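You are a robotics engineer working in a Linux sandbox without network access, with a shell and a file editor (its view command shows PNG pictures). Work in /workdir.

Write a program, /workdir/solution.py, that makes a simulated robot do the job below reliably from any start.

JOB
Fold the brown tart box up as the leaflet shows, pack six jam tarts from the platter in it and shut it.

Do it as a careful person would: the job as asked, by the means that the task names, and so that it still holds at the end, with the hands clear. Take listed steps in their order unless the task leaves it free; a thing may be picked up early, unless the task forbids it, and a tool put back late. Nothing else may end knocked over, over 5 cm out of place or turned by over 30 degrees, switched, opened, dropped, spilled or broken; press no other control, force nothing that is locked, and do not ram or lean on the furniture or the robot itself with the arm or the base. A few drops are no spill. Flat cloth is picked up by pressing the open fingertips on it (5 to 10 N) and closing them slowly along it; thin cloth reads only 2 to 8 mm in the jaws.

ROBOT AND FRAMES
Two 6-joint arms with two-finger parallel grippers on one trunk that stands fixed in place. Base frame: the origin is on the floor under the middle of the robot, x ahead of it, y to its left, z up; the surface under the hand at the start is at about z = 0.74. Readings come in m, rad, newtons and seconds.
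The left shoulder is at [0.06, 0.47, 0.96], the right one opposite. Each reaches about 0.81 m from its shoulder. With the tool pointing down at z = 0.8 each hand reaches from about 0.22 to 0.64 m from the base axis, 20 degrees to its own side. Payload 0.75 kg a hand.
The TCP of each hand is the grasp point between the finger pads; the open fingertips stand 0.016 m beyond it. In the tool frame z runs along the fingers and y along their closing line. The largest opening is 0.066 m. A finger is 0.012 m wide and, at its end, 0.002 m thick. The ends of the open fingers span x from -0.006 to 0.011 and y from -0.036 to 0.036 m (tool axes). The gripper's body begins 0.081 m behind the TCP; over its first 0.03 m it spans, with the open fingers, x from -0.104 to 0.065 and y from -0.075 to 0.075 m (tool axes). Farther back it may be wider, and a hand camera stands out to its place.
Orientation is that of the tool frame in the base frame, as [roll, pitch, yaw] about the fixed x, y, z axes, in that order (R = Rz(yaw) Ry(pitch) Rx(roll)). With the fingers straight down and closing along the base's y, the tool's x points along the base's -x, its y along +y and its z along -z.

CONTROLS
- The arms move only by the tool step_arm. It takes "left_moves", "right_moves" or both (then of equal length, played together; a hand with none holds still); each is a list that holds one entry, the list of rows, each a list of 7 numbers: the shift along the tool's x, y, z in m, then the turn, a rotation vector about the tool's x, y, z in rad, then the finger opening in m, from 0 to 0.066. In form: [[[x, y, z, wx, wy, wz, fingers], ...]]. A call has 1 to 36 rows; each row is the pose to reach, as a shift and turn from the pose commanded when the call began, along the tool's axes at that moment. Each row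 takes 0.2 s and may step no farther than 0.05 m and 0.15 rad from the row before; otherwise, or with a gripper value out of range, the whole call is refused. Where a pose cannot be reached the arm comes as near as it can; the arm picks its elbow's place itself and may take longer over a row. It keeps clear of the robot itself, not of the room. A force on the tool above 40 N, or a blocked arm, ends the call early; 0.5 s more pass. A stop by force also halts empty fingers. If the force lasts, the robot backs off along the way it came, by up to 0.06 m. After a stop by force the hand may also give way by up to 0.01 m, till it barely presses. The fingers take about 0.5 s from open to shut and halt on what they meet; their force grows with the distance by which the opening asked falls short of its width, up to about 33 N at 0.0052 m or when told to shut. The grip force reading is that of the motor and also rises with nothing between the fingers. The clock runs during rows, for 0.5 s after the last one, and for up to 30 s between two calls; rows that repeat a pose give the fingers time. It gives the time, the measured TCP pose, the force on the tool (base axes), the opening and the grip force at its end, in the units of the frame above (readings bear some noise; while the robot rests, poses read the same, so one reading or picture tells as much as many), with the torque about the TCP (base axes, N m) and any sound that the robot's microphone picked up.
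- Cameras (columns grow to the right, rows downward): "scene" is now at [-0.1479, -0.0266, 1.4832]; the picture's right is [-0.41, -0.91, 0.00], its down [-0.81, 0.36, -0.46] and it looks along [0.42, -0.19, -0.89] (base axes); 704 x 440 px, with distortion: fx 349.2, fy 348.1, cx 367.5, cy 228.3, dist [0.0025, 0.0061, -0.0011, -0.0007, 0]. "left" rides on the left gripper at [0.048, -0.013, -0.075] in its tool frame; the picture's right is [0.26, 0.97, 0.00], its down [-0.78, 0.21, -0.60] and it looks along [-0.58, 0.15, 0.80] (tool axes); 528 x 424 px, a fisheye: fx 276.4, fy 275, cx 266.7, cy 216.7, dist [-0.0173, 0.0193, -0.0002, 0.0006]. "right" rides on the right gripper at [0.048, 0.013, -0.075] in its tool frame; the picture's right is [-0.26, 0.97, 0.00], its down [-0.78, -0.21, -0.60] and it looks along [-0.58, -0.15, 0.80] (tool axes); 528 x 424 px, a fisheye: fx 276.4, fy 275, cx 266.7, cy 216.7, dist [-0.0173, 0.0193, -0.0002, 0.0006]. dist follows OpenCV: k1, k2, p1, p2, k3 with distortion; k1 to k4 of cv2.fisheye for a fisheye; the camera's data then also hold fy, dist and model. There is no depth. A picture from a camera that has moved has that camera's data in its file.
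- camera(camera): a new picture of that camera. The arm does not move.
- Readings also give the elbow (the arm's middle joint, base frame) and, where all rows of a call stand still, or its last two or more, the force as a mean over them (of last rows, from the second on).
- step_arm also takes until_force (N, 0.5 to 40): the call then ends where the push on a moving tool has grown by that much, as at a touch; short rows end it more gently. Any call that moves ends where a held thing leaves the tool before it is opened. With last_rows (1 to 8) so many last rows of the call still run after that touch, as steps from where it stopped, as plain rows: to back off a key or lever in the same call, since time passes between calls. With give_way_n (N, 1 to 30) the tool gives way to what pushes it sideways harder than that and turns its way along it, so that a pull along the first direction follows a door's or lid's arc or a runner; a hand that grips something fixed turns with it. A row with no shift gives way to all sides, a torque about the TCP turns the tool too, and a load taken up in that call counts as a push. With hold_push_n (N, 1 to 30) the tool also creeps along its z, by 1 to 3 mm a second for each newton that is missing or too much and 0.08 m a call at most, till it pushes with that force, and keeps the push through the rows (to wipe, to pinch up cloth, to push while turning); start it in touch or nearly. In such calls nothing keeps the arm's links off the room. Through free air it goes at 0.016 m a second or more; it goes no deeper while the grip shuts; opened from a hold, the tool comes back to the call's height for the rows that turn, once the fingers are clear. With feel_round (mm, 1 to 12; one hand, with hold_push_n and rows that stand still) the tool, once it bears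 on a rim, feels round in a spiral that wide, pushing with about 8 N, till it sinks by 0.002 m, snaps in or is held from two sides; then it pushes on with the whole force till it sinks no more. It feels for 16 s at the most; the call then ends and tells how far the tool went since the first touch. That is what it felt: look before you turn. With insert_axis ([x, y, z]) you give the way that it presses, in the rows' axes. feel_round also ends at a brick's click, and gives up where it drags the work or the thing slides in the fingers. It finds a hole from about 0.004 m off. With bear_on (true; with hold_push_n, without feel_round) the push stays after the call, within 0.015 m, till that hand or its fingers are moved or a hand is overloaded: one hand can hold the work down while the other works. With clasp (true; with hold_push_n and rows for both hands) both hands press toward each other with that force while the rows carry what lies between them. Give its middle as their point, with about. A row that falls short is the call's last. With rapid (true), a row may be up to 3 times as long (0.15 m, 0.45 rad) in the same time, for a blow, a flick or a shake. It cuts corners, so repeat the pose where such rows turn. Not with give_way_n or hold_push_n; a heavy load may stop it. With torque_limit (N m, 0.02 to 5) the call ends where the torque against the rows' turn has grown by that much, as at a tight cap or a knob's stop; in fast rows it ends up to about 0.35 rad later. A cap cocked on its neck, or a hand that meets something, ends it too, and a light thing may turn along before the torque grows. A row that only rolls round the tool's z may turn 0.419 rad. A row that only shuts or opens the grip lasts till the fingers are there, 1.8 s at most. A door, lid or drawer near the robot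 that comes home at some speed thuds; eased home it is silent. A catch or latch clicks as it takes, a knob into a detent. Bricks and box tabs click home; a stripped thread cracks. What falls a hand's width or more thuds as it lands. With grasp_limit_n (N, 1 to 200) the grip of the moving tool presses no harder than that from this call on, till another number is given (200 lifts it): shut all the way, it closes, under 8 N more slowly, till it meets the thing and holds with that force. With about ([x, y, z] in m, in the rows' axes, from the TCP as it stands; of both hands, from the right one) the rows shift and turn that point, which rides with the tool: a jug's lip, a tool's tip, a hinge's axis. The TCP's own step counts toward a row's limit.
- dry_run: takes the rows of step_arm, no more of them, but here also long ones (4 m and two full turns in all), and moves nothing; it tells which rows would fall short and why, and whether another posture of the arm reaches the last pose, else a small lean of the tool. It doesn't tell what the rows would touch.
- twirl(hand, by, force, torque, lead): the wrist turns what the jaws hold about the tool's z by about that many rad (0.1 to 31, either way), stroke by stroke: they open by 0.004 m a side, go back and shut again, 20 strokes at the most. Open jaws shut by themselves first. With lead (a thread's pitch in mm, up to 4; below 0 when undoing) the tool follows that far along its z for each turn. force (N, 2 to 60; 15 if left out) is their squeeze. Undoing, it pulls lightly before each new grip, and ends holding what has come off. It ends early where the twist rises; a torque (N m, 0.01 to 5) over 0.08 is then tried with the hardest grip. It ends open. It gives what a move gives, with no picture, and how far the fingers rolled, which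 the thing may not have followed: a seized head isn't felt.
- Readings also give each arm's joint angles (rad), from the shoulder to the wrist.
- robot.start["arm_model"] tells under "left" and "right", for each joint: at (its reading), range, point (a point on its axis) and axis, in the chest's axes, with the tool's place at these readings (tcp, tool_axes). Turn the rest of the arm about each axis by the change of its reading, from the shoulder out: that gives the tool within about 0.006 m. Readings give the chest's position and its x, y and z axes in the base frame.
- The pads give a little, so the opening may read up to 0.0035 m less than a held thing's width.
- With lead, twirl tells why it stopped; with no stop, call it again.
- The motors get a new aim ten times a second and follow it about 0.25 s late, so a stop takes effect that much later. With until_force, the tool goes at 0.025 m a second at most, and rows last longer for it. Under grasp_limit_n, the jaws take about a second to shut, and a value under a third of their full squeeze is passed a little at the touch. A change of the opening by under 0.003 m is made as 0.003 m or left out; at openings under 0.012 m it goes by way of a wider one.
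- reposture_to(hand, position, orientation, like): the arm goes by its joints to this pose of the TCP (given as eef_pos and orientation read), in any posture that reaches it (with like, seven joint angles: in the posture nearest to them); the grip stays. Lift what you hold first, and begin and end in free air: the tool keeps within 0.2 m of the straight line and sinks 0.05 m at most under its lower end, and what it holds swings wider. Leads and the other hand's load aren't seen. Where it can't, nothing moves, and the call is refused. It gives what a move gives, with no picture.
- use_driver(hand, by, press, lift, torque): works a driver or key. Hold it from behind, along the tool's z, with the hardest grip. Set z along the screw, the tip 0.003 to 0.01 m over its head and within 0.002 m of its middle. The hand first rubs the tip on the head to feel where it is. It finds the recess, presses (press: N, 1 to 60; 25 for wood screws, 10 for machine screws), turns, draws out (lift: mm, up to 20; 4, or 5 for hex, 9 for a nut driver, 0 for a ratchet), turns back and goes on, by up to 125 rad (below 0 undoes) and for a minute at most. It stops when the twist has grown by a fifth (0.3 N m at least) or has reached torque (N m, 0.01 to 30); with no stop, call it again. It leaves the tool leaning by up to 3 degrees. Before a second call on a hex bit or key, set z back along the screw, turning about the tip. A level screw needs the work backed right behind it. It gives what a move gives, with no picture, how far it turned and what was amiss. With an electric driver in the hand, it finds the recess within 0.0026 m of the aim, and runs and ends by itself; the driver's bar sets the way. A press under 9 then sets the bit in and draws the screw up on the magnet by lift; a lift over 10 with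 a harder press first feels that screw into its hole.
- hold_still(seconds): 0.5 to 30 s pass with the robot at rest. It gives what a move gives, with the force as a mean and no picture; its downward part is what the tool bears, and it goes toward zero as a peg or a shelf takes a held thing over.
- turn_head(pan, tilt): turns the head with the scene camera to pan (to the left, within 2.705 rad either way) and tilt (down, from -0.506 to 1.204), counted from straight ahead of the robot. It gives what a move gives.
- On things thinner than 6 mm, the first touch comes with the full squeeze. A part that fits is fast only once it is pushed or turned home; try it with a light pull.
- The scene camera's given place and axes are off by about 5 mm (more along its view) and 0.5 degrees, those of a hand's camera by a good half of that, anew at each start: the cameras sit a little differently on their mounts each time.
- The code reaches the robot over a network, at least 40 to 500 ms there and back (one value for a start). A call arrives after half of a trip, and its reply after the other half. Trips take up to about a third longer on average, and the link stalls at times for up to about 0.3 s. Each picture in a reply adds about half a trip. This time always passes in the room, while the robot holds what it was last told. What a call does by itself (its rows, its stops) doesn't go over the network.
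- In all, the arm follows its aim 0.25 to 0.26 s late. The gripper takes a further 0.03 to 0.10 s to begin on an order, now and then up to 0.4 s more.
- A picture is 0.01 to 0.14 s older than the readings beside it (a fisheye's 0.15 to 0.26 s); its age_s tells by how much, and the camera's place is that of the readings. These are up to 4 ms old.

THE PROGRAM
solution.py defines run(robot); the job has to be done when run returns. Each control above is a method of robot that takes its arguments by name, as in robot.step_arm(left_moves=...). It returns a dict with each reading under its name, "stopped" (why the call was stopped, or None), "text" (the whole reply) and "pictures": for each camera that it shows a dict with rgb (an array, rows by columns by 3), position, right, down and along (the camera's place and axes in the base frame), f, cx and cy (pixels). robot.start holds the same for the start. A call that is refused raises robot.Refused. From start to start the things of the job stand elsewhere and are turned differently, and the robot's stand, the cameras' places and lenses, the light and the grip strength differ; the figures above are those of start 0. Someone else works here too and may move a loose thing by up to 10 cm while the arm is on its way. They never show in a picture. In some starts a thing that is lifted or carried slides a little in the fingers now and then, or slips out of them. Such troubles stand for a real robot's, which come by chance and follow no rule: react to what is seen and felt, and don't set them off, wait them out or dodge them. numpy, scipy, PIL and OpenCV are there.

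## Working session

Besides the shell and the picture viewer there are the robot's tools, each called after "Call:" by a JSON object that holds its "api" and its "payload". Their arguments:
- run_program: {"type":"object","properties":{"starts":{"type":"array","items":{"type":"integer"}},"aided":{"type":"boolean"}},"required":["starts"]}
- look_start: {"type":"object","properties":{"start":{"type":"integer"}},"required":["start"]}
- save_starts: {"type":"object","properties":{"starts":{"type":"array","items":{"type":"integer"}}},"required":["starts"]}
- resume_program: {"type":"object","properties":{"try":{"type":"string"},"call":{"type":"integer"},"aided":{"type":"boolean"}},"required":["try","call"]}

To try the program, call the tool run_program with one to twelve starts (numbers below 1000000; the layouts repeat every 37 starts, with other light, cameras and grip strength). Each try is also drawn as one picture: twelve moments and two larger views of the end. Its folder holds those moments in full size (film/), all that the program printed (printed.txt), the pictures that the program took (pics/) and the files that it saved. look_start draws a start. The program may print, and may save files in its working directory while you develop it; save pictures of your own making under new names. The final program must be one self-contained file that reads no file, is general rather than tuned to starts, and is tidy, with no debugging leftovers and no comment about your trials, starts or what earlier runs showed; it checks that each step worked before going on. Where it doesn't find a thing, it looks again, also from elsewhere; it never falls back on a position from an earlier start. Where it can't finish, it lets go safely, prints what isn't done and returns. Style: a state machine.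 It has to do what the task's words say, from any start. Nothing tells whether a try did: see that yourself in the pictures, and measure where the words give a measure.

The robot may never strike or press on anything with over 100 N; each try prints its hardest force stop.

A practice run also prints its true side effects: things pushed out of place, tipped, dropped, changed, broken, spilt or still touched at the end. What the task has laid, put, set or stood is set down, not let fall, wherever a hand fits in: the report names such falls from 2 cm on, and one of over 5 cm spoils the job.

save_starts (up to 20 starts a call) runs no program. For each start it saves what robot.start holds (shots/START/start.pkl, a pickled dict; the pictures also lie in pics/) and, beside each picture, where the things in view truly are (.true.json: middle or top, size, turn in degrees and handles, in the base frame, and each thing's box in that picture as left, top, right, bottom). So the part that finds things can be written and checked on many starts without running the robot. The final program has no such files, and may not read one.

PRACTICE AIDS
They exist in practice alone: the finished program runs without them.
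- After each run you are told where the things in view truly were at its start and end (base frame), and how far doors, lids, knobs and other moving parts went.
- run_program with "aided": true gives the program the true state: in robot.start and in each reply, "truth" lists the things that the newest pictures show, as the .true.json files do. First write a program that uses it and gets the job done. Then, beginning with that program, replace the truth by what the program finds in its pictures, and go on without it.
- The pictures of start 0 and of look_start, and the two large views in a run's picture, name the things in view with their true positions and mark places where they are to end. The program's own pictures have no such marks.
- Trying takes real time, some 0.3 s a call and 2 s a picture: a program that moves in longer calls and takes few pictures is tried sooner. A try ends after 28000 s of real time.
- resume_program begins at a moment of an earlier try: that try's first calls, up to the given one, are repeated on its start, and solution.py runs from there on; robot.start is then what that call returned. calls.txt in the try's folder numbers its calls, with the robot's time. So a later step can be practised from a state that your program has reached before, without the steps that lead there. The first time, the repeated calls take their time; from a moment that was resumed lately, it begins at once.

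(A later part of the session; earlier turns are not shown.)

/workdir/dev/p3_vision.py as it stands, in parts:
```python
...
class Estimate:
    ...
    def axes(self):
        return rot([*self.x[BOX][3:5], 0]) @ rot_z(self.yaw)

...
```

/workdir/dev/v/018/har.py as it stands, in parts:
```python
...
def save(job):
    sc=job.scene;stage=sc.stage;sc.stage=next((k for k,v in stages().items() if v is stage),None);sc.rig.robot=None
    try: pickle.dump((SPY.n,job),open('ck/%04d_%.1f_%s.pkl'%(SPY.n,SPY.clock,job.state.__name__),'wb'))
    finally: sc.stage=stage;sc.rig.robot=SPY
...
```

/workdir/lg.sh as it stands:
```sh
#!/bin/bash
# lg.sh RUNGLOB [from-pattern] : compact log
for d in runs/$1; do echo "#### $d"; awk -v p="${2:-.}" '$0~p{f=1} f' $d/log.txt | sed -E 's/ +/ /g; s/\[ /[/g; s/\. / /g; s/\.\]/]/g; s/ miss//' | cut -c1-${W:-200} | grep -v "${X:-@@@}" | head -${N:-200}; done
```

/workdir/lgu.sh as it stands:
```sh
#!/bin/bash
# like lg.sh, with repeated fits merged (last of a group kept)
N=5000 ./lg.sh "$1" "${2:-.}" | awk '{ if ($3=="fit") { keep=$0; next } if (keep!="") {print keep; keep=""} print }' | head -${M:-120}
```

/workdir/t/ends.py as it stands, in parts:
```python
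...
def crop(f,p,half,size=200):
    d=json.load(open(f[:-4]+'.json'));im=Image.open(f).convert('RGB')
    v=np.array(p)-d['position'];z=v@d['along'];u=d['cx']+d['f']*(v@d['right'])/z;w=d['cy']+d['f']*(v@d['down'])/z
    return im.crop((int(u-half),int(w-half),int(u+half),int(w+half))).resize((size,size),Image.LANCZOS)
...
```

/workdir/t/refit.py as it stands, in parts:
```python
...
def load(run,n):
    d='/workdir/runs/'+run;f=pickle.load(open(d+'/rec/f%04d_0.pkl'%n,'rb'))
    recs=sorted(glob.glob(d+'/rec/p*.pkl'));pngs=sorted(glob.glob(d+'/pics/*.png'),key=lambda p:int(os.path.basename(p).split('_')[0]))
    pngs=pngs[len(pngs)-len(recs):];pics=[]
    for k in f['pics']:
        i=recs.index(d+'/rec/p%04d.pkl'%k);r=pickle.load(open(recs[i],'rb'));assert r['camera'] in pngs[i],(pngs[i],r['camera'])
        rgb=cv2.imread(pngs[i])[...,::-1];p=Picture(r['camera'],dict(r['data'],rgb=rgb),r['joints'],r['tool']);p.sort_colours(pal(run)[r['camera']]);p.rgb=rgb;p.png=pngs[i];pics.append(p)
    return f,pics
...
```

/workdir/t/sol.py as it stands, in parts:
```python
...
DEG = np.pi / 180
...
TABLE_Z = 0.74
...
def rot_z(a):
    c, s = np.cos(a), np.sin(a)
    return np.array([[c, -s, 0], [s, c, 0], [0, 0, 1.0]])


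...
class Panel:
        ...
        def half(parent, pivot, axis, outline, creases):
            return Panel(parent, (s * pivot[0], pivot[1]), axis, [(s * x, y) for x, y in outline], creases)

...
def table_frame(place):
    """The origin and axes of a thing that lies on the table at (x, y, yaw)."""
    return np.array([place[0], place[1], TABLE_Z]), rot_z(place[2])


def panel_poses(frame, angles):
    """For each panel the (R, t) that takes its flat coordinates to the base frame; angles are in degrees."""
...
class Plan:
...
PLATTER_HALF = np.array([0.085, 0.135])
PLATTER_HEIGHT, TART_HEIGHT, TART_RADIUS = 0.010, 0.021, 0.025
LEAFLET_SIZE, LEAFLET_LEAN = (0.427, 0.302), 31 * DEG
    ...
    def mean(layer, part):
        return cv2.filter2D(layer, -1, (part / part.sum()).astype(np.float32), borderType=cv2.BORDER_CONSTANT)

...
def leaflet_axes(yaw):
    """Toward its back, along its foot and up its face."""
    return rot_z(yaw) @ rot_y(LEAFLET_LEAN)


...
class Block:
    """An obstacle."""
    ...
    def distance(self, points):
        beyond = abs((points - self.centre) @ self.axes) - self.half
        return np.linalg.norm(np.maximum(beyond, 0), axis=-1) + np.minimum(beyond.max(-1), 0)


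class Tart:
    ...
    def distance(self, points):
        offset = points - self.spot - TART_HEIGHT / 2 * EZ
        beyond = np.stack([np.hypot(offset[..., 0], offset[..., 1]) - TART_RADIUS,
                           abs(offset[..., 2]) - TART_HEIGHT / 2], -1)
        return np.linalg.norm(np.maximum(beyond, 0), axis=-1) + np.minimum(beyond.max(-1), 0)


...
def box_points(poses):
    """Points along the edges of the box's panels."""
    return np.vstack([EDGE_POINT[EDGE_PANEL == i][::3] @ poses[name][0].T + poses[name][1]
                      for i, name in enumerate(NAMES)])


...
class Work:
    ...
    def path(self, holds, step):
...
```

View /tmp/ends.png

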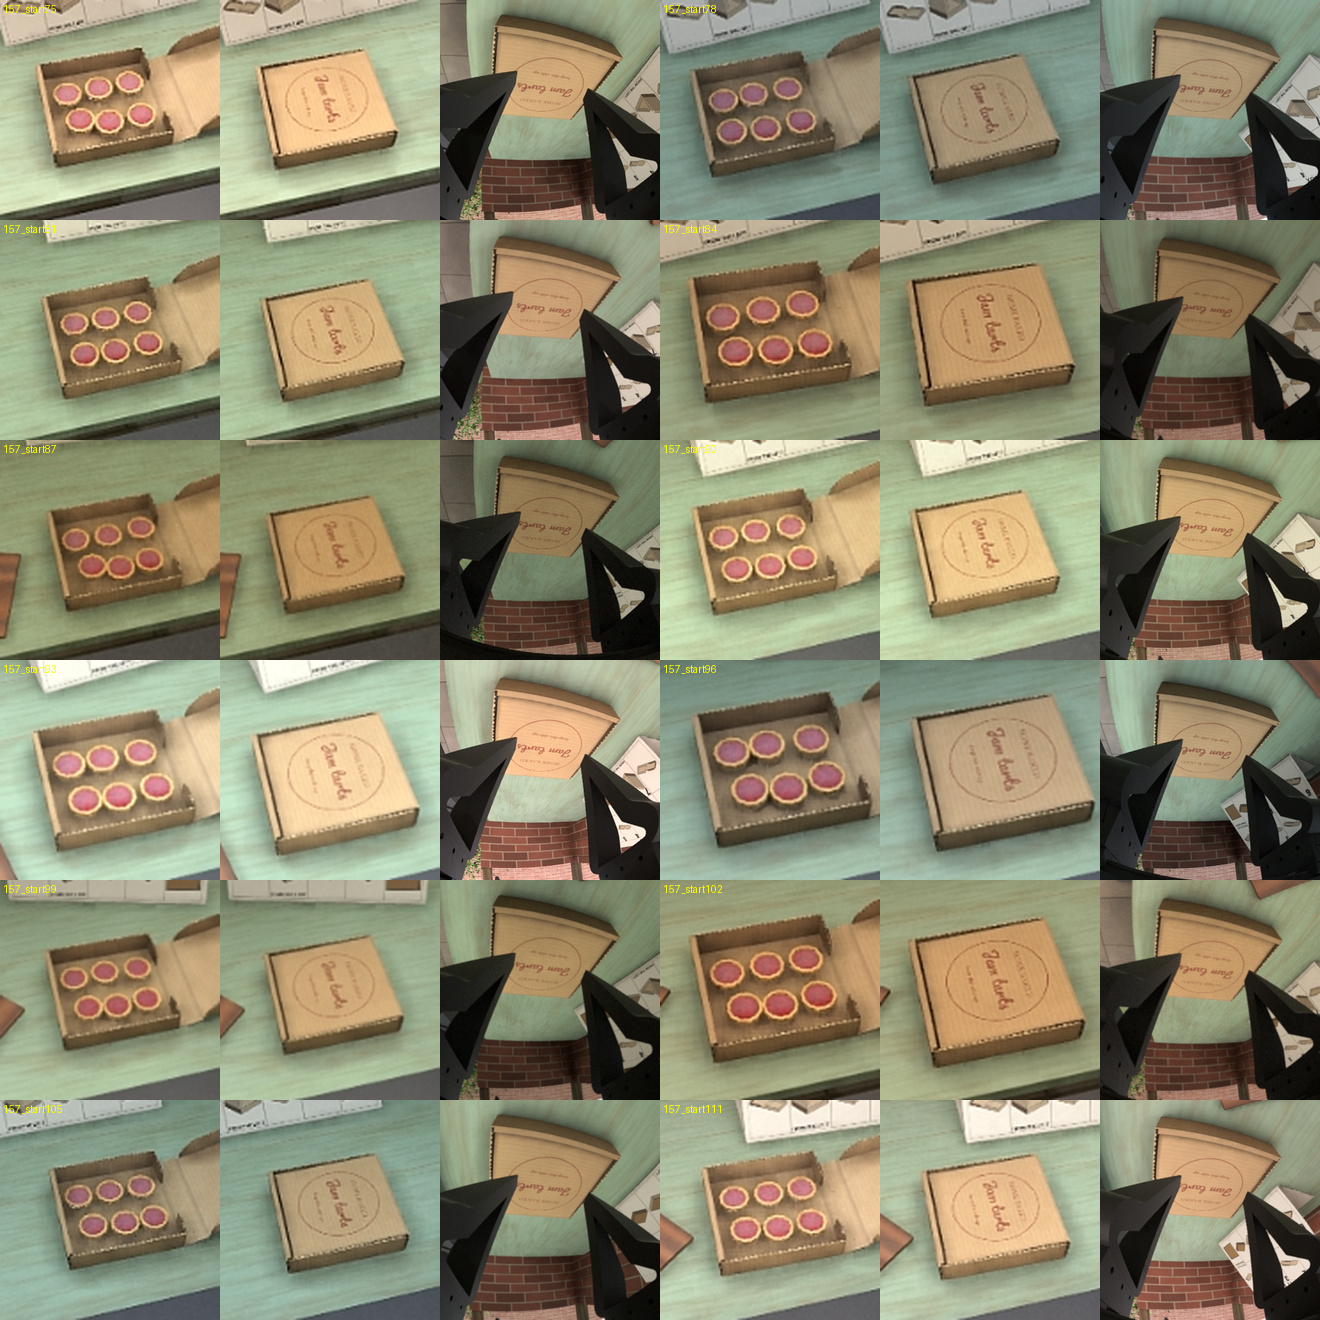

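```bash
cd /workdir
for s in 90 96 99; do echo "== $s"; grep -n "reposture" runs/157_start$s/calls.txt | head -12 | tr '\n' ';'; echo; grep -i "stop\|force" runs/157_start$s/calls.txt | head; ls runs/157_start$s/film | tr '\n' ' '; done; grep -h "stopped" runs/15[1-5]_*/log.txt | grep PRINT | cut -c1-120; grep -B3 "PRINT.*stopped" runs/15[1-5]_*/log.txt | grep " do " | cut -c1-170
```

```text
== 90
1:1 1.5 s reposture_to;2:2 3.5 s reposture_to;156:156 271.2 s reposture_to;157:157 272.1 s reposture_to;386:386 654.5 s reposture_to;387:387 655.4 s reposture_to;690:690 1243.5 s reposture_to;691:691 1244.4 s reposture_to;
00_0s.png 01_247s.png 02_423s.png 03_587s.png 04_764s.png 05_840s.png 06_910s.png 07_1024s.png 08_1249s.png 09_1285s.png 10_1368s.png 11_1379s.png == 96
1:1 1.9 s reposture_to;2:2 4.0 s reposture_to;142:142 210.7 s reposture_to;143:143 211.5 s reposture_to;382:382 620.1 s reposture_to;383:383 621.0 s reposture_to;
00_0s.png 01_214s.png 02_346s.png 03_488s.png 04_643s.png 05_736s.png 06_821s.png 07_864s.png 08_1002s.png 09_1182s.png 10_1256s.png 11_1267s.png == 99
1:1 1.6 s reposture_to;2:2 3.4 s reposture_to;67:67 95.7 s reposture_to;68:68 96.6 s reposture_to;
00_0s.png 01_124s.png 02_336s.png 03_446s.png 04_535s.png 05_707s.png 06_755s.png 07_818s.png 08_899s.png 09_1080s.png 10_1166s.png 11_1176s.png  474  818.5 PRINT Trying again, as the right hand was stopped (stopped in row 21 (right hand): the force on the tool pas
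 126  182.0 PRINT Trying again, as the right hand was stopped (stopped in row 4 (right hand): the force on the tool pass
 171  229.2 PRINT Trying again, as the right hand was stopped (stopped in row 3 (right hand): the force on the tool pass
  63   94.4 PRINT Trying again, as the right hand was stopped (out of reach).
 348  631.8 PRINT Trying again, as the right hand was stopped (stopped in row 3 (right hand): the force on the tool pass
  68   90.5 PRINT Trying again, as the right hand was stopped (stopped in row 3 (right hand): the force on the tool pass
runs/151_start16/log.txt- 473  813.7     do r hem_wing 2369 miss [-0.7 -3.6 -3.7] w 66.0/66 sq 1 F [-2. -0.  4.]
runs/151_start16/log.txt- 474  818.5     do r hem_wing 2371 miss [ 7.2 -3.1  9.8] w 36.5/16 sq 2 F [-0. -1.  5.]
runs/151_start2/log.txt- 123  178.8     do r pinch_up 1845 miss [-0.  -0.8 -2.1] w 64.7/64 sq 0 F [1. 1. 2.]
runs/151_start2/log.txt- 126  182.0     do r pinch_up 1847 miss [-1.  -3.8 -0.3] w 64.7/51 sq 0 F [-0. -0.  2.]
runs/152_start17/log.txt- 166  224.2     do r pinch_up 1851 miss [ 1.4 -1.3 -3.4] w 60.1/60 sq 0 F [-4. -3.  1.]
runs/152_start17/log.txt- 171  229.2     do r pinch_up 1853 miss [ 1.5 -0.3 -0. ] w 60.1/47 sq 0 F [0. 0. 1.]
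runs/152_start25/log.txt-  62   93.2     do r pinch_up 1859 miss [ 3.3 -0.3 -0.2] w 43.7/37 sq 4 F [ 6. -0. 14.]
runs/152_start25/log.txt-  63   94.4     do r pinch_up 1863 miss [-2.2 -1.1  5.5] w 43.4/35 sq 3 F [ 2. -2. 11.]
runs/152_start33/log.txt- 343  625.5     do r slide_box 1705 miss [ 0.8 -2.   1.5] w 60.0/60 sq 0 F [-0.  1.  1.]
runs/152_start33/log.txt- 348  631.8     do r slide_box 1707 miss [13.8 -2.2 -0. ] w 60.0/60 sq 0 F [ 0. -0.  1.]
runs/155_start36/log.txt-  63   85.4     do r pinch_up 1863 miss [ 0.2 -0.9  0.7] w 60.5/60 sq 0 F [-3. -2.  1.]
runs/155_start36/log.txt-  68   90.5     do r pinch_up 1865 miss [ 0.9 -2.1 -0.7] w 60.5/47 sq 0 F [-3. -1.  0.]
```

```bash
cd /workdir/t; cat mock.py
```

```text
from common import *
import sol, traceback
L=pickle.load(open('/workdir/t/layouts.pkl','rb'))
START=pickle.load(open('/workdir/shots/3/start.pkl','rb'))
class Refused(Exception): pass
class Fake:
    Refused=Refused
    def __init__(s):
        s.start=START;s.clock=0;s.calls=0;s.pics=0
        s.q={h:np.delete(START[h+'_joint angles'],2) for h in HANDS}
        s.cmd={h:s.q[h]-SAG*gravity_torque(h,s.q[h]) for h in HANDS}
        s.w={h:.066 for h in HANDS};s.worst=0
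    def reply(s,text=''):
        r={'stopped':None,'text':text}
        for h in HANDS:
            q=s.rig.arms[h].aim;p,R=forward(h,q)
            r.update({h+'_eef_pos':p,h+'_orientation':Rotation.from_matrix(R).as_euler('xyz'),h+'_joint angles':np.insert(q,2,0),h+'_ft_force':[0,0,20],h+'_torque':[0,0,0],h+'_grip_width':s.w[h],h+'_gripper_force':0})
        return r
    def step_arm(s,left_moves=None,right_moves=None,**o):
        names=[f.name for f in traceback.extract_stack()]
        held=.042 if 'move_tart' in names else .003
        text='click'
        for h,m in(('left',left_moves),('right',right_moves)):
            if m is None: continue
            rows=np.array(m[0]);assert 1<=len(rows)<=36
            last=np.zeros(7);p0,r0=forward(h,s.cmd[h]);q=s.cmd[h]
            for row in rows:
                assert np.linalg.norm(row[:3]-last[:3])<=.05 and np.linalg.norm(rotvec(rot(last[3:6]).T@rot(row[3:6])))<=.15,(row,last)
                assert 0<=row[6]<=.066
                last=row;qq=inverse(h,p0+r0@row[:3],r0@rot(row[3:6]),q)
                if abs(qq-q).max()>.9: print('   big joint step',h,(qq-q).round(2),names[-6:-2])
                if np.linalg.norm(forward(h,qq)[0]-p0-r0@row[:3])>.001 or joint_margin(qq)<0: print('   unreachable',h,names[-6:-2])
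                q=qq
            s.cmd[h]=s.rig.arms[h].command.copy()
            if abs(q-s.cmd[h]).max()>.02: print('   branch differs',h,q,s.cmd[h],names[-6:-2])
            s.w[h]=max(rows[-1,6],.0095 if h=='left' and ('roll_front_wall' in names or 'latch_front_wall' in names) else held)
            if 'pinch_up' in names and o.get('grasp_limit_n',200)<50: s.w[h]=min(.066,rows[-1,6]+.009)
        s.clock+=.2*len(rows)+.8;s.calls+=1
        return s.reply(text)
    def reposture_to(s,hand,like,**k):
        s.cmd[hand]=np.delete(like,2);s.clock+=3;return s.reply()
    def turn_head(s,**k): s.clock+=1.5;return s.reply()
def mock(i,verbose=False):
    l=L[i];robot=Fake();job=Job(robot);scene=job.scene;robot.rig=scene.rig
    def see(self,picture=None):
        centre,yaw=l["platter"];self.platter=self.platter or Block((*centre,TABLE_Z),rot_z(yaw),(*PLATTER_HALF,PLATTER_HEIGHT))
        if not self.tarts: self.tarts=[t.copy() for t in l['tarts'][:6]]
        foot,yaw=l['leaflet'];axes,(width,height)=leaflet_axes(yaw),LEAFLET_SIZE
        self.leaflet=self.leaflet or Block((*foot,TABLE_Z)+axes@(0.042,0,height/2),axes,(0.05,width/2+0.005,height/2+0.005))
    def look(self,hand=None,spread=0): robot.pics+=1+bool(hand);robot.clock+=2
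    Scene.see_things=see;Scene.look=look;Rig.picture=lambda s,c:None
    sol.find_blank=lambda p:(1,np.array(l['box'][0]),l['box'][1])
    class F:
        def __init__(s,*a): robot.pics+=2;robot.clock+=2
        def agreement(s): return [1,1]
    sol.Fit=F;Estimate.fit_fingers=lambda *a:2
    sol.spot_tart=lambda scene,hand,spot:spot.copy()
    sol.find_all_tarts=lambda scene:scene.park(*HANDS);sol.lid_stands_open=lambda scene:False
    odrag=getattr(sol,'odrag',sol.move_box);sol.odrag=odrag;log=[]
    def drag(scene,target):
        log.append('%s(%.0f,%.0f,%.0f)'%(job.state.__name__[:6],target[0]*1e3,target[1]*1e3,target[2]/DEG));odrag(scene,target)
    sol.move_box=drag
    opush=getattr(sol,'opush',sol.push_aside);sol.opush=opush
    def push(scene,name):
        c=getattr(scene,name).centre.copy();opush(scene,name);d=getattr(scene,name).centre-c;log.append('PUSH%s%s'%(name[0],(d*1000).round()[:2]))
        if name=='platter': scene.tarts=[t+d for t in scene.tarts]
    sol.push_aside=push
    oinit=getattr(sol,'oinit',Work.__init__);sol.oinit=oinit
    def init(self,*a):
        oinit(self,*a)
        if self.posture[4]<0: log.append('[neg %s]'%traceback.extract_stack()[-2].name)
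    Work.__init__=init
    t0=time.process_time()
    while job.state:
        st=job.state;t=time.process_time();c=robot.clock
        try: job.runs[st]+=1;job.state=st(scene)
        except Trouble as e:
            print(i,'FAIL',st.__name__,e,[f.name for f in traceback.extract_tb(e.__traceback__)][1:],' '.join(log),flush=True);return
        if verbose: print('  ',st.__name__,'%.0f s robot, %.1f s cpu'%(robot.clock-c,time.process_time()-t))
        if job.runs[st]>40: print(i,'LOOP',st.__name__);return
    print(i,'ok clock %.0f cpu %.0f pics %d tartmoves %d'%(robot.clock,time.process_time()-t0,robot.pics,job.runs[place_tart]-1),' '.join(log),flush=True)
if __name__=='__main__':
    ids=eval(sys.argv[1])
    for i in ids: mock(i,len(ids)==1)
```

```bash
cd /workdir/t; python - <<'EOF'
import pickle,numpy as np
np.set_printoptions(precision=0,suppress=True,linewidth=200)
L=pickle.load(open('layouts.pkl','rb'))
R=[]
for i in range(37):
    l=L[i];b,by=np.array(l['box'][0]),l['box'][1];p,py=l['platter'];f,fy=l['leaflet']
    c,s=np.cos(fy),np.sin(fy);Rm=np.array([[c,-s],[s,c]])
    R.append([i,*b*1e3,np.degrees(by),*np.array(p)*1e3,np.degrees(py),*np.array(f)*1e3,np.degrees(fy),*((b-f)@Rm*1e3),np.degrees(by-fy),*((np.array(p)-f)@Rm*1e3),np.degrees(py-fy)])
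R=np.array(R);print(R.astype(int));print(R.mean(0),R.std(0),R.min(0),R.max(0),sep='\n')
print(np.round(np.corrcoef(R[:,1:10].T),1)*10)
EOF
```

```text
[[   0  305 -299    0  438   92  -54  524 -373    0 -218   77    0  -78  466  -54]
 [   1  371  -89    0  494  236  -72  631 -204    5 -248  138   -5  -97  450  -77]
 [   2  364 -248    2  426  164  -75  647 -328  -17 -293  -10   19 -361  400  -57]
 [   3  439 -214   -7  530  116   -3  733 -268   -1 -296   45   -5 -215  377   -1]
 [   4  413  -37  -25  382  276   75  646 -241    4 -216  221  -29 -222  536   70]
 [   5  441 -230   10  366  120   87  668 -161    9 -235  -29    0 -251  327   77]
 [   6  374 -242   10  382   96   87  656 -256   -1 -282    4   11 -285  342   88]
 [   7  412 -185  -27  462  204   48  676 -303    0 -265  116  -26 -218  505   48]
 [   8  434 -112   -4  446  260   18  635 -182    8 -188   99  -12 -120  465    9]
 [   9  449 -116   17  570  232   12  747 -229    4 -288  136   12 -140  473    7]
 [  10  401 -143    4  406  256   39  611 -208    6 -200   90   -2 -147  486   32]
 [  11  378 -281  -28  398  136  -14  615 -333    3 -233   66  -31 -188  481  -18]
 [  12  381 -302  -34  370  148  -27  575 -325   -1 -194   19  -32 -214  468  -25]
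 [  13  477 -269   18  402  120  -24  728 -257   -7 -247  -41   25 -369  335  -17]
 [  14  318 -251    8  434  108  -66  588 -297   -7 -273   12   15 -202  383  -58]
 [  15  397 -210    1  434  152  -24  599 -292   -1 -203   78    2 -173  441  -23]
 [  16  334 -120   10  430  180   39  619 -301    4 -271  200    5 -154  493   34]
 [  17  438  -87   -1  466  248  -66  623 -184  -13 -202   52   12 -250  385  -52]
 [  18  349  -63   -7  394  296  -42  623 -216   -8 -293  110    1 -303  471  -33]
 [  19  352 -292   -4  374   88  -81  642 -295    8 -286   43  -12 -212  416  -89]
 [  20  408 -183  -31  410  192   57  637 -115  -10 -212 -108  -20 -280  260   67]
 [  21  304 -181    5  422  140   59  611 -357    4 -291  200    0 -148  511   55]
 [  22  427 -218    5  474  112   75  614 -384   -9 -212  131   14 -221  465   84]
 [  23  500 -221   12  526  216   72  732 -207   -7 -228  -41   19 -256  395   79]
 [  24  538 -243   -8  510  212   75  754 -368    0 -214  127   -8 -238  582   74]
 [  25  360 -200    3  370  160   45  645 -199  -14 -275  -73   17 -356  277   59]
 [  26  441 -124  -27  414  176  -81  733  -73   -1 -290  -57  -25 -324  241  -79]
 [  27  338 -246  -31  370  212   -6  622 -269   -6 -284   -8  -24 -304  450    0]
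 [  28  495 -284   17  470  152  -39  709 -297    2 -213   21   14 -220  458  -41]
 [  29  397 -112  -23  518  288  -66  629 -173   -1 -233   54  -21 -126  457  -64]
 [  30  443 -324   -3  394   64  -75  621 -440    5 -165  134   -8 -174  525  -80]
 [  31  377  -86  -24  382  268  -84  650 -118    1 -271   40  -25 -257  394  -85]
 [  32  312 -268  -31  366  164  -27  606 -281   15 -280   90  -46 -114  492  -42]
 [  33  311 -258  -21  394  120   39  487 -387   -5 -188  110  -15 -144  495   44]
 [  34  297 -303    6  414  148   36  612 -209    5 -322  -64    0 -164  374   30]
 [  35  487 -226  -17  558  144  -51  783 -286    8 -283  104  -25 -156  459  -59]
 [  36  422 -278  -23  450  108  -75  682 -216    3 -263  -46  -26 -212  337  -78]]
[  18.  397. -204.   -7.  434.  173.   -5.  646. -261.   -0. -248.   55.   -6. -214.  429.   -5.]
[11. 60. 77. 16. 56. 62. 57. 61. 82.  7. 39. 81. 18. 74. 78. 58.]
[   0.  297. -324.  -34.  366.   64.  -84.  487. -440.  -18. -322. -109.  -46. -370.  242.  -89.]
[  36.  538.  -37.   18.  570.  296.   87.  783.  -73.   15. -166.  222.   25.  -79.  583.   89.]
[[10.  1.  1.  5.  1.  1.  8.  1.  0.]
 [ 1. 10. -1.  2.  8.  1.  1.  6. -1.]
 [ 1. -1. 10.  2. -2.  2.  2. -1. -1.]
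 [ 5.  2.  2. 10.  2. -0.  5. -0.  0.]
 [ 1.  8. -2.  2. 10.  0.  1.  5. -1.]
 [ 1.  1.  2. -0.  0. 10.  0. -1. -0.]
 [ 8.  1.  2.  5.  1.  0. 10.  3.  1.]
 [ 1.  6. -1. -0.  5. -1.  3. 10. -0.]
 [ 0. -1. -1.  0. -1. -0.  1. -0. 10.]]
```

```bash
cd /workdir/t; cat common.py; cat > gen.py <<'EOF'
from common import *
L=pickle.load(open('/workdir/t/layouts.pkl','rb'))
def blocks(l):
    centre,yaw=l['platter'];P=Block((*centre,TABLE_Z),rot_z(yaw),(*PLATTER_HALF,PLATTER_HEIGHT))
    foot,yaw=l['leaflet'];axes,(w,h)=leaflet_axes(yaw),LEAFLET_SIZE
    F=Block((*foot,TABLE_Z)+axes@(0.042,0,h/2),axes,(0.05,w/2+0.005,h/2+0.005))
    pts=box_points(panel_poses(table_frame((*l['box'][0],l['box'][1])),{}))
    corners=P.centre+np.array([(a,b,0) for a in np.linspace(-1,1,5) for b in np.linspace(-1,1,5)])*P.half@P.axes.T
    return P.distance(pts).min(),F.distance(pts).min(),F.distance(corners).min(),pts[:,0].min(),pts[:,1].min(),corners[:,0].min()
G=np.array([blocks(L[i]) for i in range(37)]);print((G.min(0)*1e3).round(),(np.median(G,0)*1e3).round(),(G.max(0)*1e3).round())
X=np.array([[*L[i]['box'][0],*L[i]['platter'][0],*L[i]['leaflet'][0]] for i in range(37)])
rng=np.random.default_rng(1);out={i:L[i] for i in range(37)};n=100
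while n<260:
    x=rng.multivariate_normal(X.mean(0),1.15*np.cov(X.T))
    if (x<X.min(0)-.012).any() or (x>X.max(0)+.012).any(): continue
    src=L[rng.integers(37)];py=rng.uniform(-90,90)*DEG;c0,y0=src['platter']
    tarts=[np.r_[x[2:4],0]+rot_z(py-y0)@(t-np.r_[c0,0]) for t in src['tarts'][:6]]
    l=dict(box=(x[:2],rng.uniform(-35,20)*DEG),platter=(x[2:4],py),leaflet=(x[4:],np.clip(rng.normal(0,7),-18,18)*DEG),tarts=tarts)
    g=np.array(blocks(l))
    if (g<G.min(0)-[.002,.002,.002,.01,.01,.01]).any() or g[0]>G[:,0].max()+.02 or g[1]>G[:,1].max()+.02: continue
    out[n]=l;n+=1
pickle.dump(out,open('/workdir/t/layouts2.pkl','wb'))
EOF
python gen.py; sed -i "s#/workdir/t/layouts.pkl#/workdir/t/layouts2.pkl#" mock.py; export OMP_NUM_THREADS=1 OPENBLAS_NUM_THREADS=1; (python mock.py "range(100,180)" > /tmp/mA.txt 2>&1 &) ; (python mock.py "range(180,260)" > /tmp/mB.txt 2>&1 &); sleep 500; cat /tmp/mA.txt /tmp/mB.txt | grep -c " ok "; cat /tmp/mA.txt /tmp/mB.txt | grep -v " ok " | cut -c1-300
```

```text
import os,sys,pickle,glob,time,json
os.system('python /workdir/build.py /workdir/t/sol.py');sys.path.insert(0,'/workdir/t')
from sol import *
np.set_printoptions(precision=1,suppress=True,linewidth=220)
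TN={'left side':'far side','right side':'near side','left front ear':'far front ear','right front ear':'near front ear','left back ear':'far back ear','right back ear':'near back ear','front wall':'front','wall top':'top','inner wall':'inner','back wall':'back','lid':'lid','lid flap':'flap','left lid wing':'far wing','right lid wing':'near wing'}
def overlay(rgb,sight,s=1.5,crop=True):
    p=sight.picture
    if p.camera=='scene': s*=2
    im=cv2.resize(np.array(rgb),None,fx=s,fy=s,interpolation=cv2.INTER_CUBIC)
    for u,m,o in zip(sight.pixels,sight.strength,sight.outline):
        cv2.circle(im,tuple(int(round(a)) for a in (u+.5)*s-.5),1,((0,0,255) if o else (0,255,255)) if m>.15 else (255,255,255) if m==0 else (255,0,0),-1)
    if p.camera=='scene':
        c=(np.median(sight.pixels,0)*s).astype(int);w,h=int(264*s/2),int(212*s/2)
        im=cv2.copyMakeBorder(im,h,h,w,w,0)[c[1]:c[1]+2*h,c[0]:c[0]+2*w][h//2:h//2+h,w//2:w//2+w]
    return im
def grid(ims,cols,out='/tmp/m.png'):
    h=max(i.shape[0] for i in ims);w=max(i.shape[1] for i in ims);W=np.zeros((h*((len(ims)+cols-1)//cols),w*cols,3),np.uint8)
    for k,i in enumerate(ims): W[h*(k//cols):h*(k//cols)+i.shape[0],w*(k%cols):w*(k%cols)+i.shape[1]]=i
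    cv2.imwrite(out,W[...,::-1])
[  -8.   -3.   79.   43. -701.  214.] [  47.   70.  167.  203. -602.  274.] [ 150.  172.  300.  369. -406.  459.]
43
```

```bash
cd /workdir; grep -c "> move_tart" runs/15[1-5]_*/log.txt | awk -F: '{s+=$2} END {print s" tart moves"}'; grep -h "PRINT" runs/15[1-5]_*/log.txt | sed -E 's/^ *[0-9]+ +[0-9.]+ //' | cut -c1-90 | sort | uniq -c | sort -rn; grep -n "lost its hold\|slipped" runs/1[45]*/log.txt | cut -c1-140; W=180 M=30 ./lgu.sh "152_start31" "left the tool"; ls runs/152_start31/pics | sort -n | tail -8
```

```text
296 tart moves
     20 PRINT Trying again, as the left hand slid off the inner wall.
     14 PRINT Trying again, as there is no room to work on the box.
     11 PRINT Trying again, as not all six tarts can be found.
      7 PRINT Trying again, as a tart isn't where it should be.
      3 PRINT Trying again, as the right hand's camera doesn't show the blank.
      3 PRINT Trying again, as the right hand was stopped (stopped in row 3 (right hand): the forc
      2 PRINT Trying again, as the left hand can't reach its work.
      2 PRINT Giving up: the front wall is not latched, and nothing after that is done.
      1 PRINT Trying again, as the right hand was stopped (stopped in row 4 (right hand): the forc
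      1 PRINT Trying again, as the right hand was stopped (stopped in row 21 (right hand): the for
      1 PRINT Trying again, as the right hand was stopped (out of reach).
      1 PRINT Trying again, as the right hand missed the card.
      1 PRINT Trying again, as the left hand lost its hold.
      1 PRINT Trying again, as the inner wall didn't fold down against the front wall.
      1 PRINT Trying again, as the box isn't where it was.
      1 PRINT Giving up: the tarts are not all packed, and nothing after that is done.
      1 PRINT Giving up: the lid is not shut, and nothing after that is done.
      1 PRINT Giving up: the box is not folded, and nothing after that is done.
runs/141_start3/log.txt:350: 475  843.9 PRINT Trying again, as a tart slipped from the fingers.
runs/152_start31/log.txt:543: 599 1227.4 PRINT Trying again, as the left hand lost its hold.
#### runs/152_start31
 51 95.0 ! step_arm ['stopped in row 4 (right hand): the held thing left the tool; the commanded pose is now the measured one']
 51 95.0 do r pinch_up 1863 [-1.6 -5.5 -3.2] w 36.7/33 sq 7 F [-1 -0 1]
 52 97.2 do r pinch_up 1865 [-1.6 -1 -0.9] w 54.2/54 sq 0 F [-1 0 -2]
 54 97.2 fit sr [75 98] at [374.4 -76.8 -25.1] err [0.4 0.2 -0.1] fs9/8 fbe20/19
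 54 97.2 == raise_sides
 54 97.2 > pinch_up 1 -1 lever
 57 102.5 fit sr [75 94] at [374.4 -76.9 -25.1] err [0.4 0.1 -0.1] fs9/8 fbe20/19
 58 106.4 do r pinch_up 1851 [0.6 -0.5 -0.5] w 58.1/58 sq 0 F [-2 -2 1]
 60 110.5 do r pinch_up 1853 [-0.9 -0.7 -0.1] w 51.1/45 sq 8 F [0 -1 19]
 61 113.7 do r pinch_up 1856 [2.4 -1.3 0.1] w 44.5/40 sq 6 F [2 1 17]
 62 116.0 do r pinch_up 1859 [7.3 -2.4 -0.5] w 37.8/32 sq 5 F [5 1 16]
 63 117.7 do r pinch_up 1863 [1.1 -1.8 0.6] w 37.8/29 sq 5 F [1 -1 14]
 64 119.9 do r pinch_up 1865 [-0.6 -0.3 -0.5] w 49.5/50 sq 0 F [-0 -0 -2]
 66 119.9 fit sr [74 97] at [372.6 -74.8 -25.6] err [0.6 0.2 -0.6] fs19/19 fbe22/22
 66 119.9 == raise_sides
 66 119.9 > pinch_up 1 -1 wall
 69 128.7 fit sr [74 97] at [372.3 -75.1 -25.6] err [0.3 -0.1 -0.6] fs19/19 fbe22/22
 70 135.3 do r pinch_up 1851 [-1.4 -3 -2.1] w 57.7/59 sq 0 F [-2 -3 2]
 75 143.1 do r pinch_up 1853 [-1.1 -0.1 -0.3] w 49.9/46 sq 8 F [-0 -0 20]
 76 145.6 do r pinch_up 1856 [-0.1 -0.4 -0.1] w 46.0/39 sq 8 F [-1 -1 23]
 77 147.5 do r pinch_up 1859 [5.8 -0.9 -0.8] w 37.4/34 sq 5 F [4 1 17]
 78 149.1 do r pinch_up 1863 [1.9 -0.6 0.9] w 37.4/28 sq 5 F [1 -2 13]
 79 151.3 do r pinch_up 1865 [-0.8 0.1 -0.5] w 49.1/49 sq 0 F [-0 0 -2]
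 81 151.3 fit sr [71 99] at [369.3 -73.3 -25.7] err [0.3 0.7 0.3] fs31/30 fbe22/22
 81 151.3 == raise_sides
 81 151.3 > crease_side 1 -1
 84 160.8 fit sr [73 96] at [369.2 -73.5 -25.7] err [0.2 0.5 0.3] fs31/30 fbe23/22
 85 168.0 do r crease_side 1887 [-0 -0.8 -1.5] w 52.3/51 sq 0 F [0 -1 5]
 90 176.2 do r clamp 1365 [0.1 2.7 6.9] w 3.5/0 sq 29 F [2 2 2]
737_scene.json
737_scene.png
739_scene.json
739_scene.png
741_scene.json
741_scene.png
745_scene.json
745_scene.png
```

```bash
cd /workdir; sed -n 532,552p runs/152_start31/log.txt | sed -E 's/ +/ /g' | cut -c1-200; sed -n 342,352p runs/141_start3/log.txt | sed -E 's/ +/ /g' | cut -c1-200; python - <<'EOF'
from PIL import Image
import glob,os
P=sorted(glob.glob('/workdir/runs/152_start31/pics/*scene.png'),key=lambda f:int(os.path.basename(f).split('_')[0]))
im=Image.open(P[-3]);print(P[-3]);im.crop((150,100,500,330)).resize((1050,690),Image.LANCZOS).save('/tmp/m.png')
EOF
```

```text
 590 1205.9 == place_tart
 590 1205.9 > move_tart
 592 1215.5 > spot_tart left [291.3 299.4 750. ]
 593 1215.5 < spot_tart [290.7 303.8 750. ] [300. 299. 761.]
 594 1217.5 do l move_tart 2645 miss [-2.3 0.3 -0.2] w 65.5/66 sq 0 F [ 0. -0. 2.]
 595 1218.7 > spot_tart left [290.7 303.8 750. ]
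 596 1218.7 < spot_tart [289.7 304.9 750. ] [300. 299. 761.]
 597 1220.9 do l move_tart 2647 miss [-1.3 1.1 -0.9] w 65.5/66 sq 0 F [-0. -0. 2.]
 598 1225.0 do l move_tart 2648 miss [-1.8 1.3 -1.1] w 40.2/0 sq 0 F [ 0. -0. 1.]
 599 1227.4 ! step_arm ['stopped in row 8 (left hand): the held thing left the tool; the commanded pose is now the measured one']
 599 1227.4 do l move_tart 2651 miss [-48. 247.2 25.5] w 27.7/0 sq 0 F [-2. 1. 1.]
 599 1227.4 PRINT Trying again, as the left hand lost its hold.
 603 1232.7 fit s [100.] at [ 407.6 -157.6 0.3] err [-3.4 3.4 0.3] fro89/89 top84/82 inn94/97 bac14 fla49/48 fs89 ffe89 fbe86 fw88/89 ns88 nfe89 nbe87 nw93/94
 603 1232.7 == count_tarts
 605 1237.6 fit s [100.] at [ 407.6 -157.5 0.3] err [-3.4 3.5 0.3] fro89 top84 inn94 bac14/15 fla49/48 fs88 ffe89 fbe86/86 fw88/89 ns88 nfe89 nbe87/88 nw93/94
 611 1247.2 PRINT Trying again, as not all six tarts can be found.
 614 1249.3 fit s [100.] at [ 407.7 -157.5 0.2] err [-3.3 3.5 0.2] fro89 top84 inn94 bac14/15 fla49/48 fs88 ffe89 fbe86/86 fw88/89 ns88 nfe89 nbe87/88 nw93/94
 614 1249.3 == count_tarts
 615 1249.3 fit s [100.] at [ 407.7 -157.5 0.2] err [-3.3 3.5 0.2] fro89 top84 inn94 bac14/15 fla49/48 fs88 ffe89 fbe86/86 fw88/89 ns88 nfe89 nbe87/88 nw93/94
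 621 1259.5 PRINT Trying again, as not all six tarts can be found.
 624 1261.6 fit s [100.] at [ 407.7 -157.5 0.2] err [-3.3 3.5 0.2] fro89 top84 inn94 bac14/15 fla49/48 fs88 ffe89 fbe85/86 fw88/89 ns88 nfe89 nbe87/88 nw93/94
 469 825.0 < spot_tart [ 439.9 -212.1 743. ] [ 438. -212. 754.]
 469 825.0 == place_tart
 469 825.0 > move_tart
 471 834.7 > spot_tart left [575.7 111.1 750. ]
 472 834.7 < spot_tart [577.1 112.7 750. ] [575. 113. 761.]
 473 836.4 do l move_tart 2428 miss [-0.2 0.1 -0.3] w 65.8/66 sq 0 F [ 2. -2. 1.]
 474 837.8 do l move_tart 2429 miss [-0.1 0.1 0.3] w 65.8/66 sq 0 F [0. 0. 2.]
 475 843.9 do l move_tart 2430 miss [-1. 2.4 -4.2] w 0.0/0 sq 0 F [-2. 1. 1.]
 475 843.9 PRINT Trying again, as a tart slipped from the fingers.
 479 848.6 fit s [100.] at [ 401.9 -156.6 -1. ] err [ 1.9 0.4 -0. ] fro89/89 top85/85 inn94/94 bac17 fla48/48 fs89 ffe89/90 fbe88 fw91 ns88 nfe89 nbe86 nw92/94
 479 848.6 == count_tarts
/workdir/runs/152_start31/pics/739_scene.png
```

View /tmp/m.png

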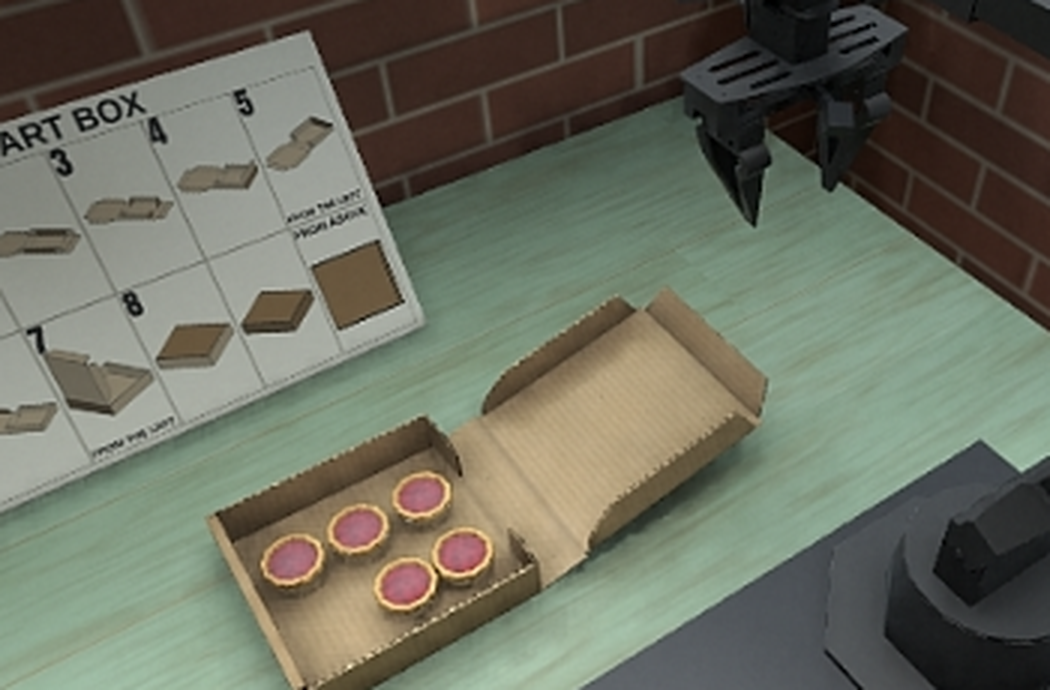

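```bash
cd /workdir; python - <<'EOF'
from PIL import Image
import glob,os
P=sorted(glob.glob('/workdir/runs/152_start31/pics/*.png'),key=lambda f:int(os.path.basename(f).split('_')[0]))
S=[f for f in P if 'scene' in f];L=[f for f in P if 'left' in f]
M=Image.new('RGB',(1232,440));M.paste(Image.open(S[-2]),(0,0));M.paste(Image.open(L[-1]),(704,0));M.save('/tmp/m.png');print(S[-2],L[-1])
EOF
cat /tmp/mA.txt /tmp/mB.txt | grep -c " ok "; cat /tmp/mA.txt /tmp/mB.txt | grep -v " ok " | cut -c1-300
```

```text
/workdir/runs/152_start31/pics/741_scene.png /workdir/runs/152_start31/pics/627_left.png
49
```

View /tmp/m.png

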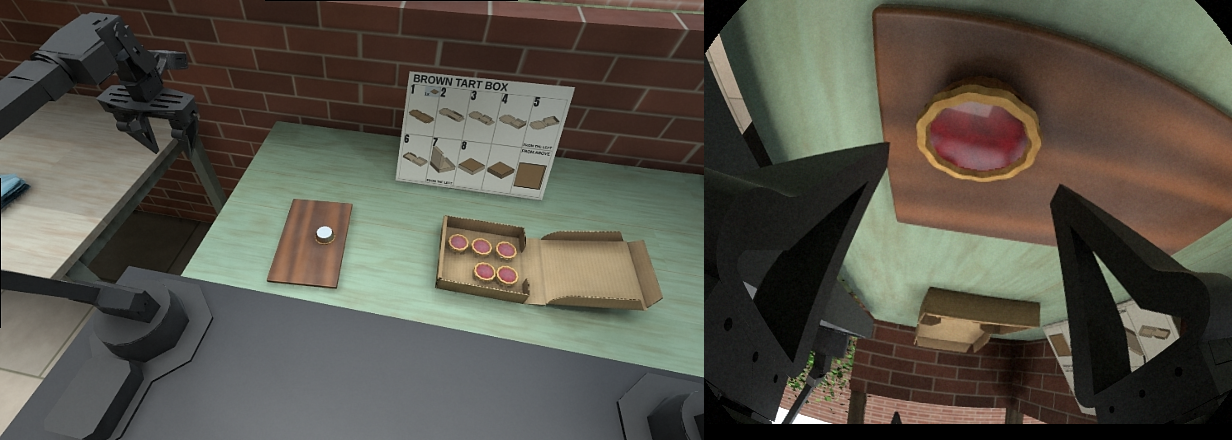

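```bash
sleep 570; cat /tmp/mA.txt /tmp/mB.txt | grep -c " ok "; cat /tmp/mA.txt /tmp/mB.txt | grep -v " ok " | cut -c1-300
```

```text
102
136 FAIL place_tart no hand can bring a tart to its place ['place_tart', 'next_move'] raise_(425,-210,-6) break_(425,-275,-3) break_(410,-190,-10) fold_l(405,-155,-0)
140 FAIL raise_sides the right hand can't reach its work ['raise_sides', 'crease_side', 'do', 'path'] raise_(282,-197,4) PUSHl[0. 0.] PUSHp[ 0. 40.] raise_(365,-165,-11) raise_(380,-150,-16)
141 FAIL shut_lid the box can't be reached to move it ['shut_lid', 'make_room', 'drag', 'move_box', 'slide_box'] learn_(357,-286,-23) raise_(395,-285,-1) break_(350,-285,-7) break_(425,-290,-3) break_(425,-320,-3) PUSHp[ 0. 40.] close_(398,-190,-8) fold_l(420,-155,-0) pack_t(385,-140,-3) shut_l(325,
```

```bash
sleep 570; cat /tmp/mA.txt /tmp/mB.txt | grep -c " ok "; cat /tmp/mA.txt /tmp/mB.txt | grep -v " ok " | cut -c1-300
```

```text
155
136 FAIL place_tart no hand can bring a tart to its place ['place_tart', 'next_move'] raise_(425,-210,-6) break_(425,-275,-3) break_(410,-190,-10) fold_l(405,-155,-0)
140 FAIL raise_sides the right hand can't reach its work ['raise_sides', 'crease_side', 'do', 'path'] raise_(282,-197,4) PUSHl[0. 0.] PUSHp[ 0. 40.] raise_(365,-165,-11) raise_(380,-150,-16)
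141 FAIL shut_lid the box can't be reached to move it ['shut_lid', 'make_room', 'drag', 'move_box', 'slide_box'] learn_(357,-286,-23) raise_(395,-285,-1) break_(350,-285,-7) break_(425,-290,-3) break_(425,-320,-3) PUSHp[ 0. 40.] close_(398,-190,-8) fold_l(420,-155,-0) pack_t(385,-140,-3) shut_l(325,
164 FAIL place_tart no hand can bring a tart to its place ['place_tart', 'next_move'] raise_(410,-225,-1) break_(425,-275,-3) break_(410,-190,-10) fold_l(405,-155,-0)
171 FAIL place_tart no hand can bring a tart to its place ['place_tart', 'next_move'] learn_(383,-165,15) raise_(425,-210,-6) break_(425,-275,-3) break_(410,-190,-10) fold_l(405,-155,-0)
```

```bash
cd /workdir/t; sleep 45; cat /tmp/mA.txt /tmp/mB.txt | grep -c " ok "; grep -h "^141\|^140" /tmp/mA.txt; cat /tmp/mA.txt /tmp/mB.txt | grep -v " ok " | wc -l; cat /tmp/mA.txt /tmp/mB.txt | grep " ok " | awk '{print $4,$6}' | sort -k2 -n | tail -4; python - <<'EOF'
import pickle,numpy as np
np.set_printoptions(precision=0,suppress=True,linewidth=200)
L=pickle.load(open('layouts2.pkl','rb'))
for i in (136,164,171,140,141,9,35,23,24,29):
    l=L[i];print(i,np.array(l['box'][0])*1e3,round(np.degrees(l['box'][1])),np.array(l['platter'][0])*1e3,round(np.degrees(l['platter'][1])),np.array(l['leaflet'][0])*1e3,round(np.degrees(l['leaflet'][1])))
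    t=np.array(l['tarts'][:6])[:,:2];print('     left dist',np.linalg.norm(t-[.06,.47],axis=1)*1e3,'right',np.linalg.norm(t-[.06,-.47],axis=1)*1e3)
EOF
```

```text
155
140 FAIL raise_sides the right hand can't reach its work ['raise_sides', 'crease_side', 'do', 'path'] raise_(282,-197,4) PUSHl[0. 0.] PUSHp[ 0. 40.] raise_(365,-165,-11) raise_(380,-150,-16)
141 FAIL shut_lid the box can't be reached to move it ['shut_lid', 'make_room', 'drag', 'move_box', 'slide_box'] learn_(357,-286,-23) raise_(395,-285,-1) break_(350,-285,-7) break_(425,-290,-3) break_(425,-320,-3) PUSHp[ 0. 40.] close_(398,-190,-8) fold_l(420,-155,-0) pack_t(385,-140,-3) shut_l(325,-170,7)
5
1126 35
1246 40
1090 43
1110 43
136 [ 518. -317.] -28 [571. 127.] 67 [ 750. -312.] 8
     left dist [706. 697. 622. 520. 532. 603.] right [776. 858. 745. 808. 725. 828.]
164 [ 377. -305.] -28 [537.  83.] 51 [ 623. -371.] 15
     left dist [531. 526. 614. 618. 708. 705.] right [775. 692. 774. 687. 783. 696.]
171 [ 368. -165.] 15 [557. 182.] 28 [ 653. -261.] -5
     left dist [630. 672. 555. 474. 531. 598.] right [748. 825. 779. 826. 899. 861.]
140 [ 312. -195.] 4 [360. 156.] 72 [ 501. -450.] 4
     left dist [528. 456. 379. 499. 411. 333.] right [671. 653. 647. 753. 740. 734.]
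141 [ 357. -271.] -23 [393.  82.] -26 [ 649. -262.] -4
     left dist [442. 524. 517. 472. 552. 593.] right [733. 735. 553. 641. 652. 559.]
9 [ 449. -116.] 17 [570. 232.] 12 [ 748. -229.] 4
     left dist [552. 478. 654. 591. 597. 530.] right [956. 901. 844. 777. 902. 833.]
35 [ 487. -226.] -17 [558. 144.] -51 [ 783. -286.] 9
     left dist [533. 620. 640. 554. 594. 668.] right [720. 698. 793. 805. 895. 874.]
23 [ 500. -221.] 12 [526. 216.] 72 [ 732. -208.] -7
     left dist [453. 614. 521. 437. 627. 542.] right [767. 904. 872. 850. 822. 789.]
24 [ 538. -243.] -8 [510. 212.] 75 [ 754. -368.] 1
     left dist [451. 427. 512. 538. 617. 602.] right [752. 838. 861. 779. 815. 892.]
29 [ 397. -112.] -23 [518. 288.] -66 [ 629. -174.] -2
     left dist [584. 472. 403. 536. 463. 528.] right [937. 787. 843. 984. 911. 865.]
```

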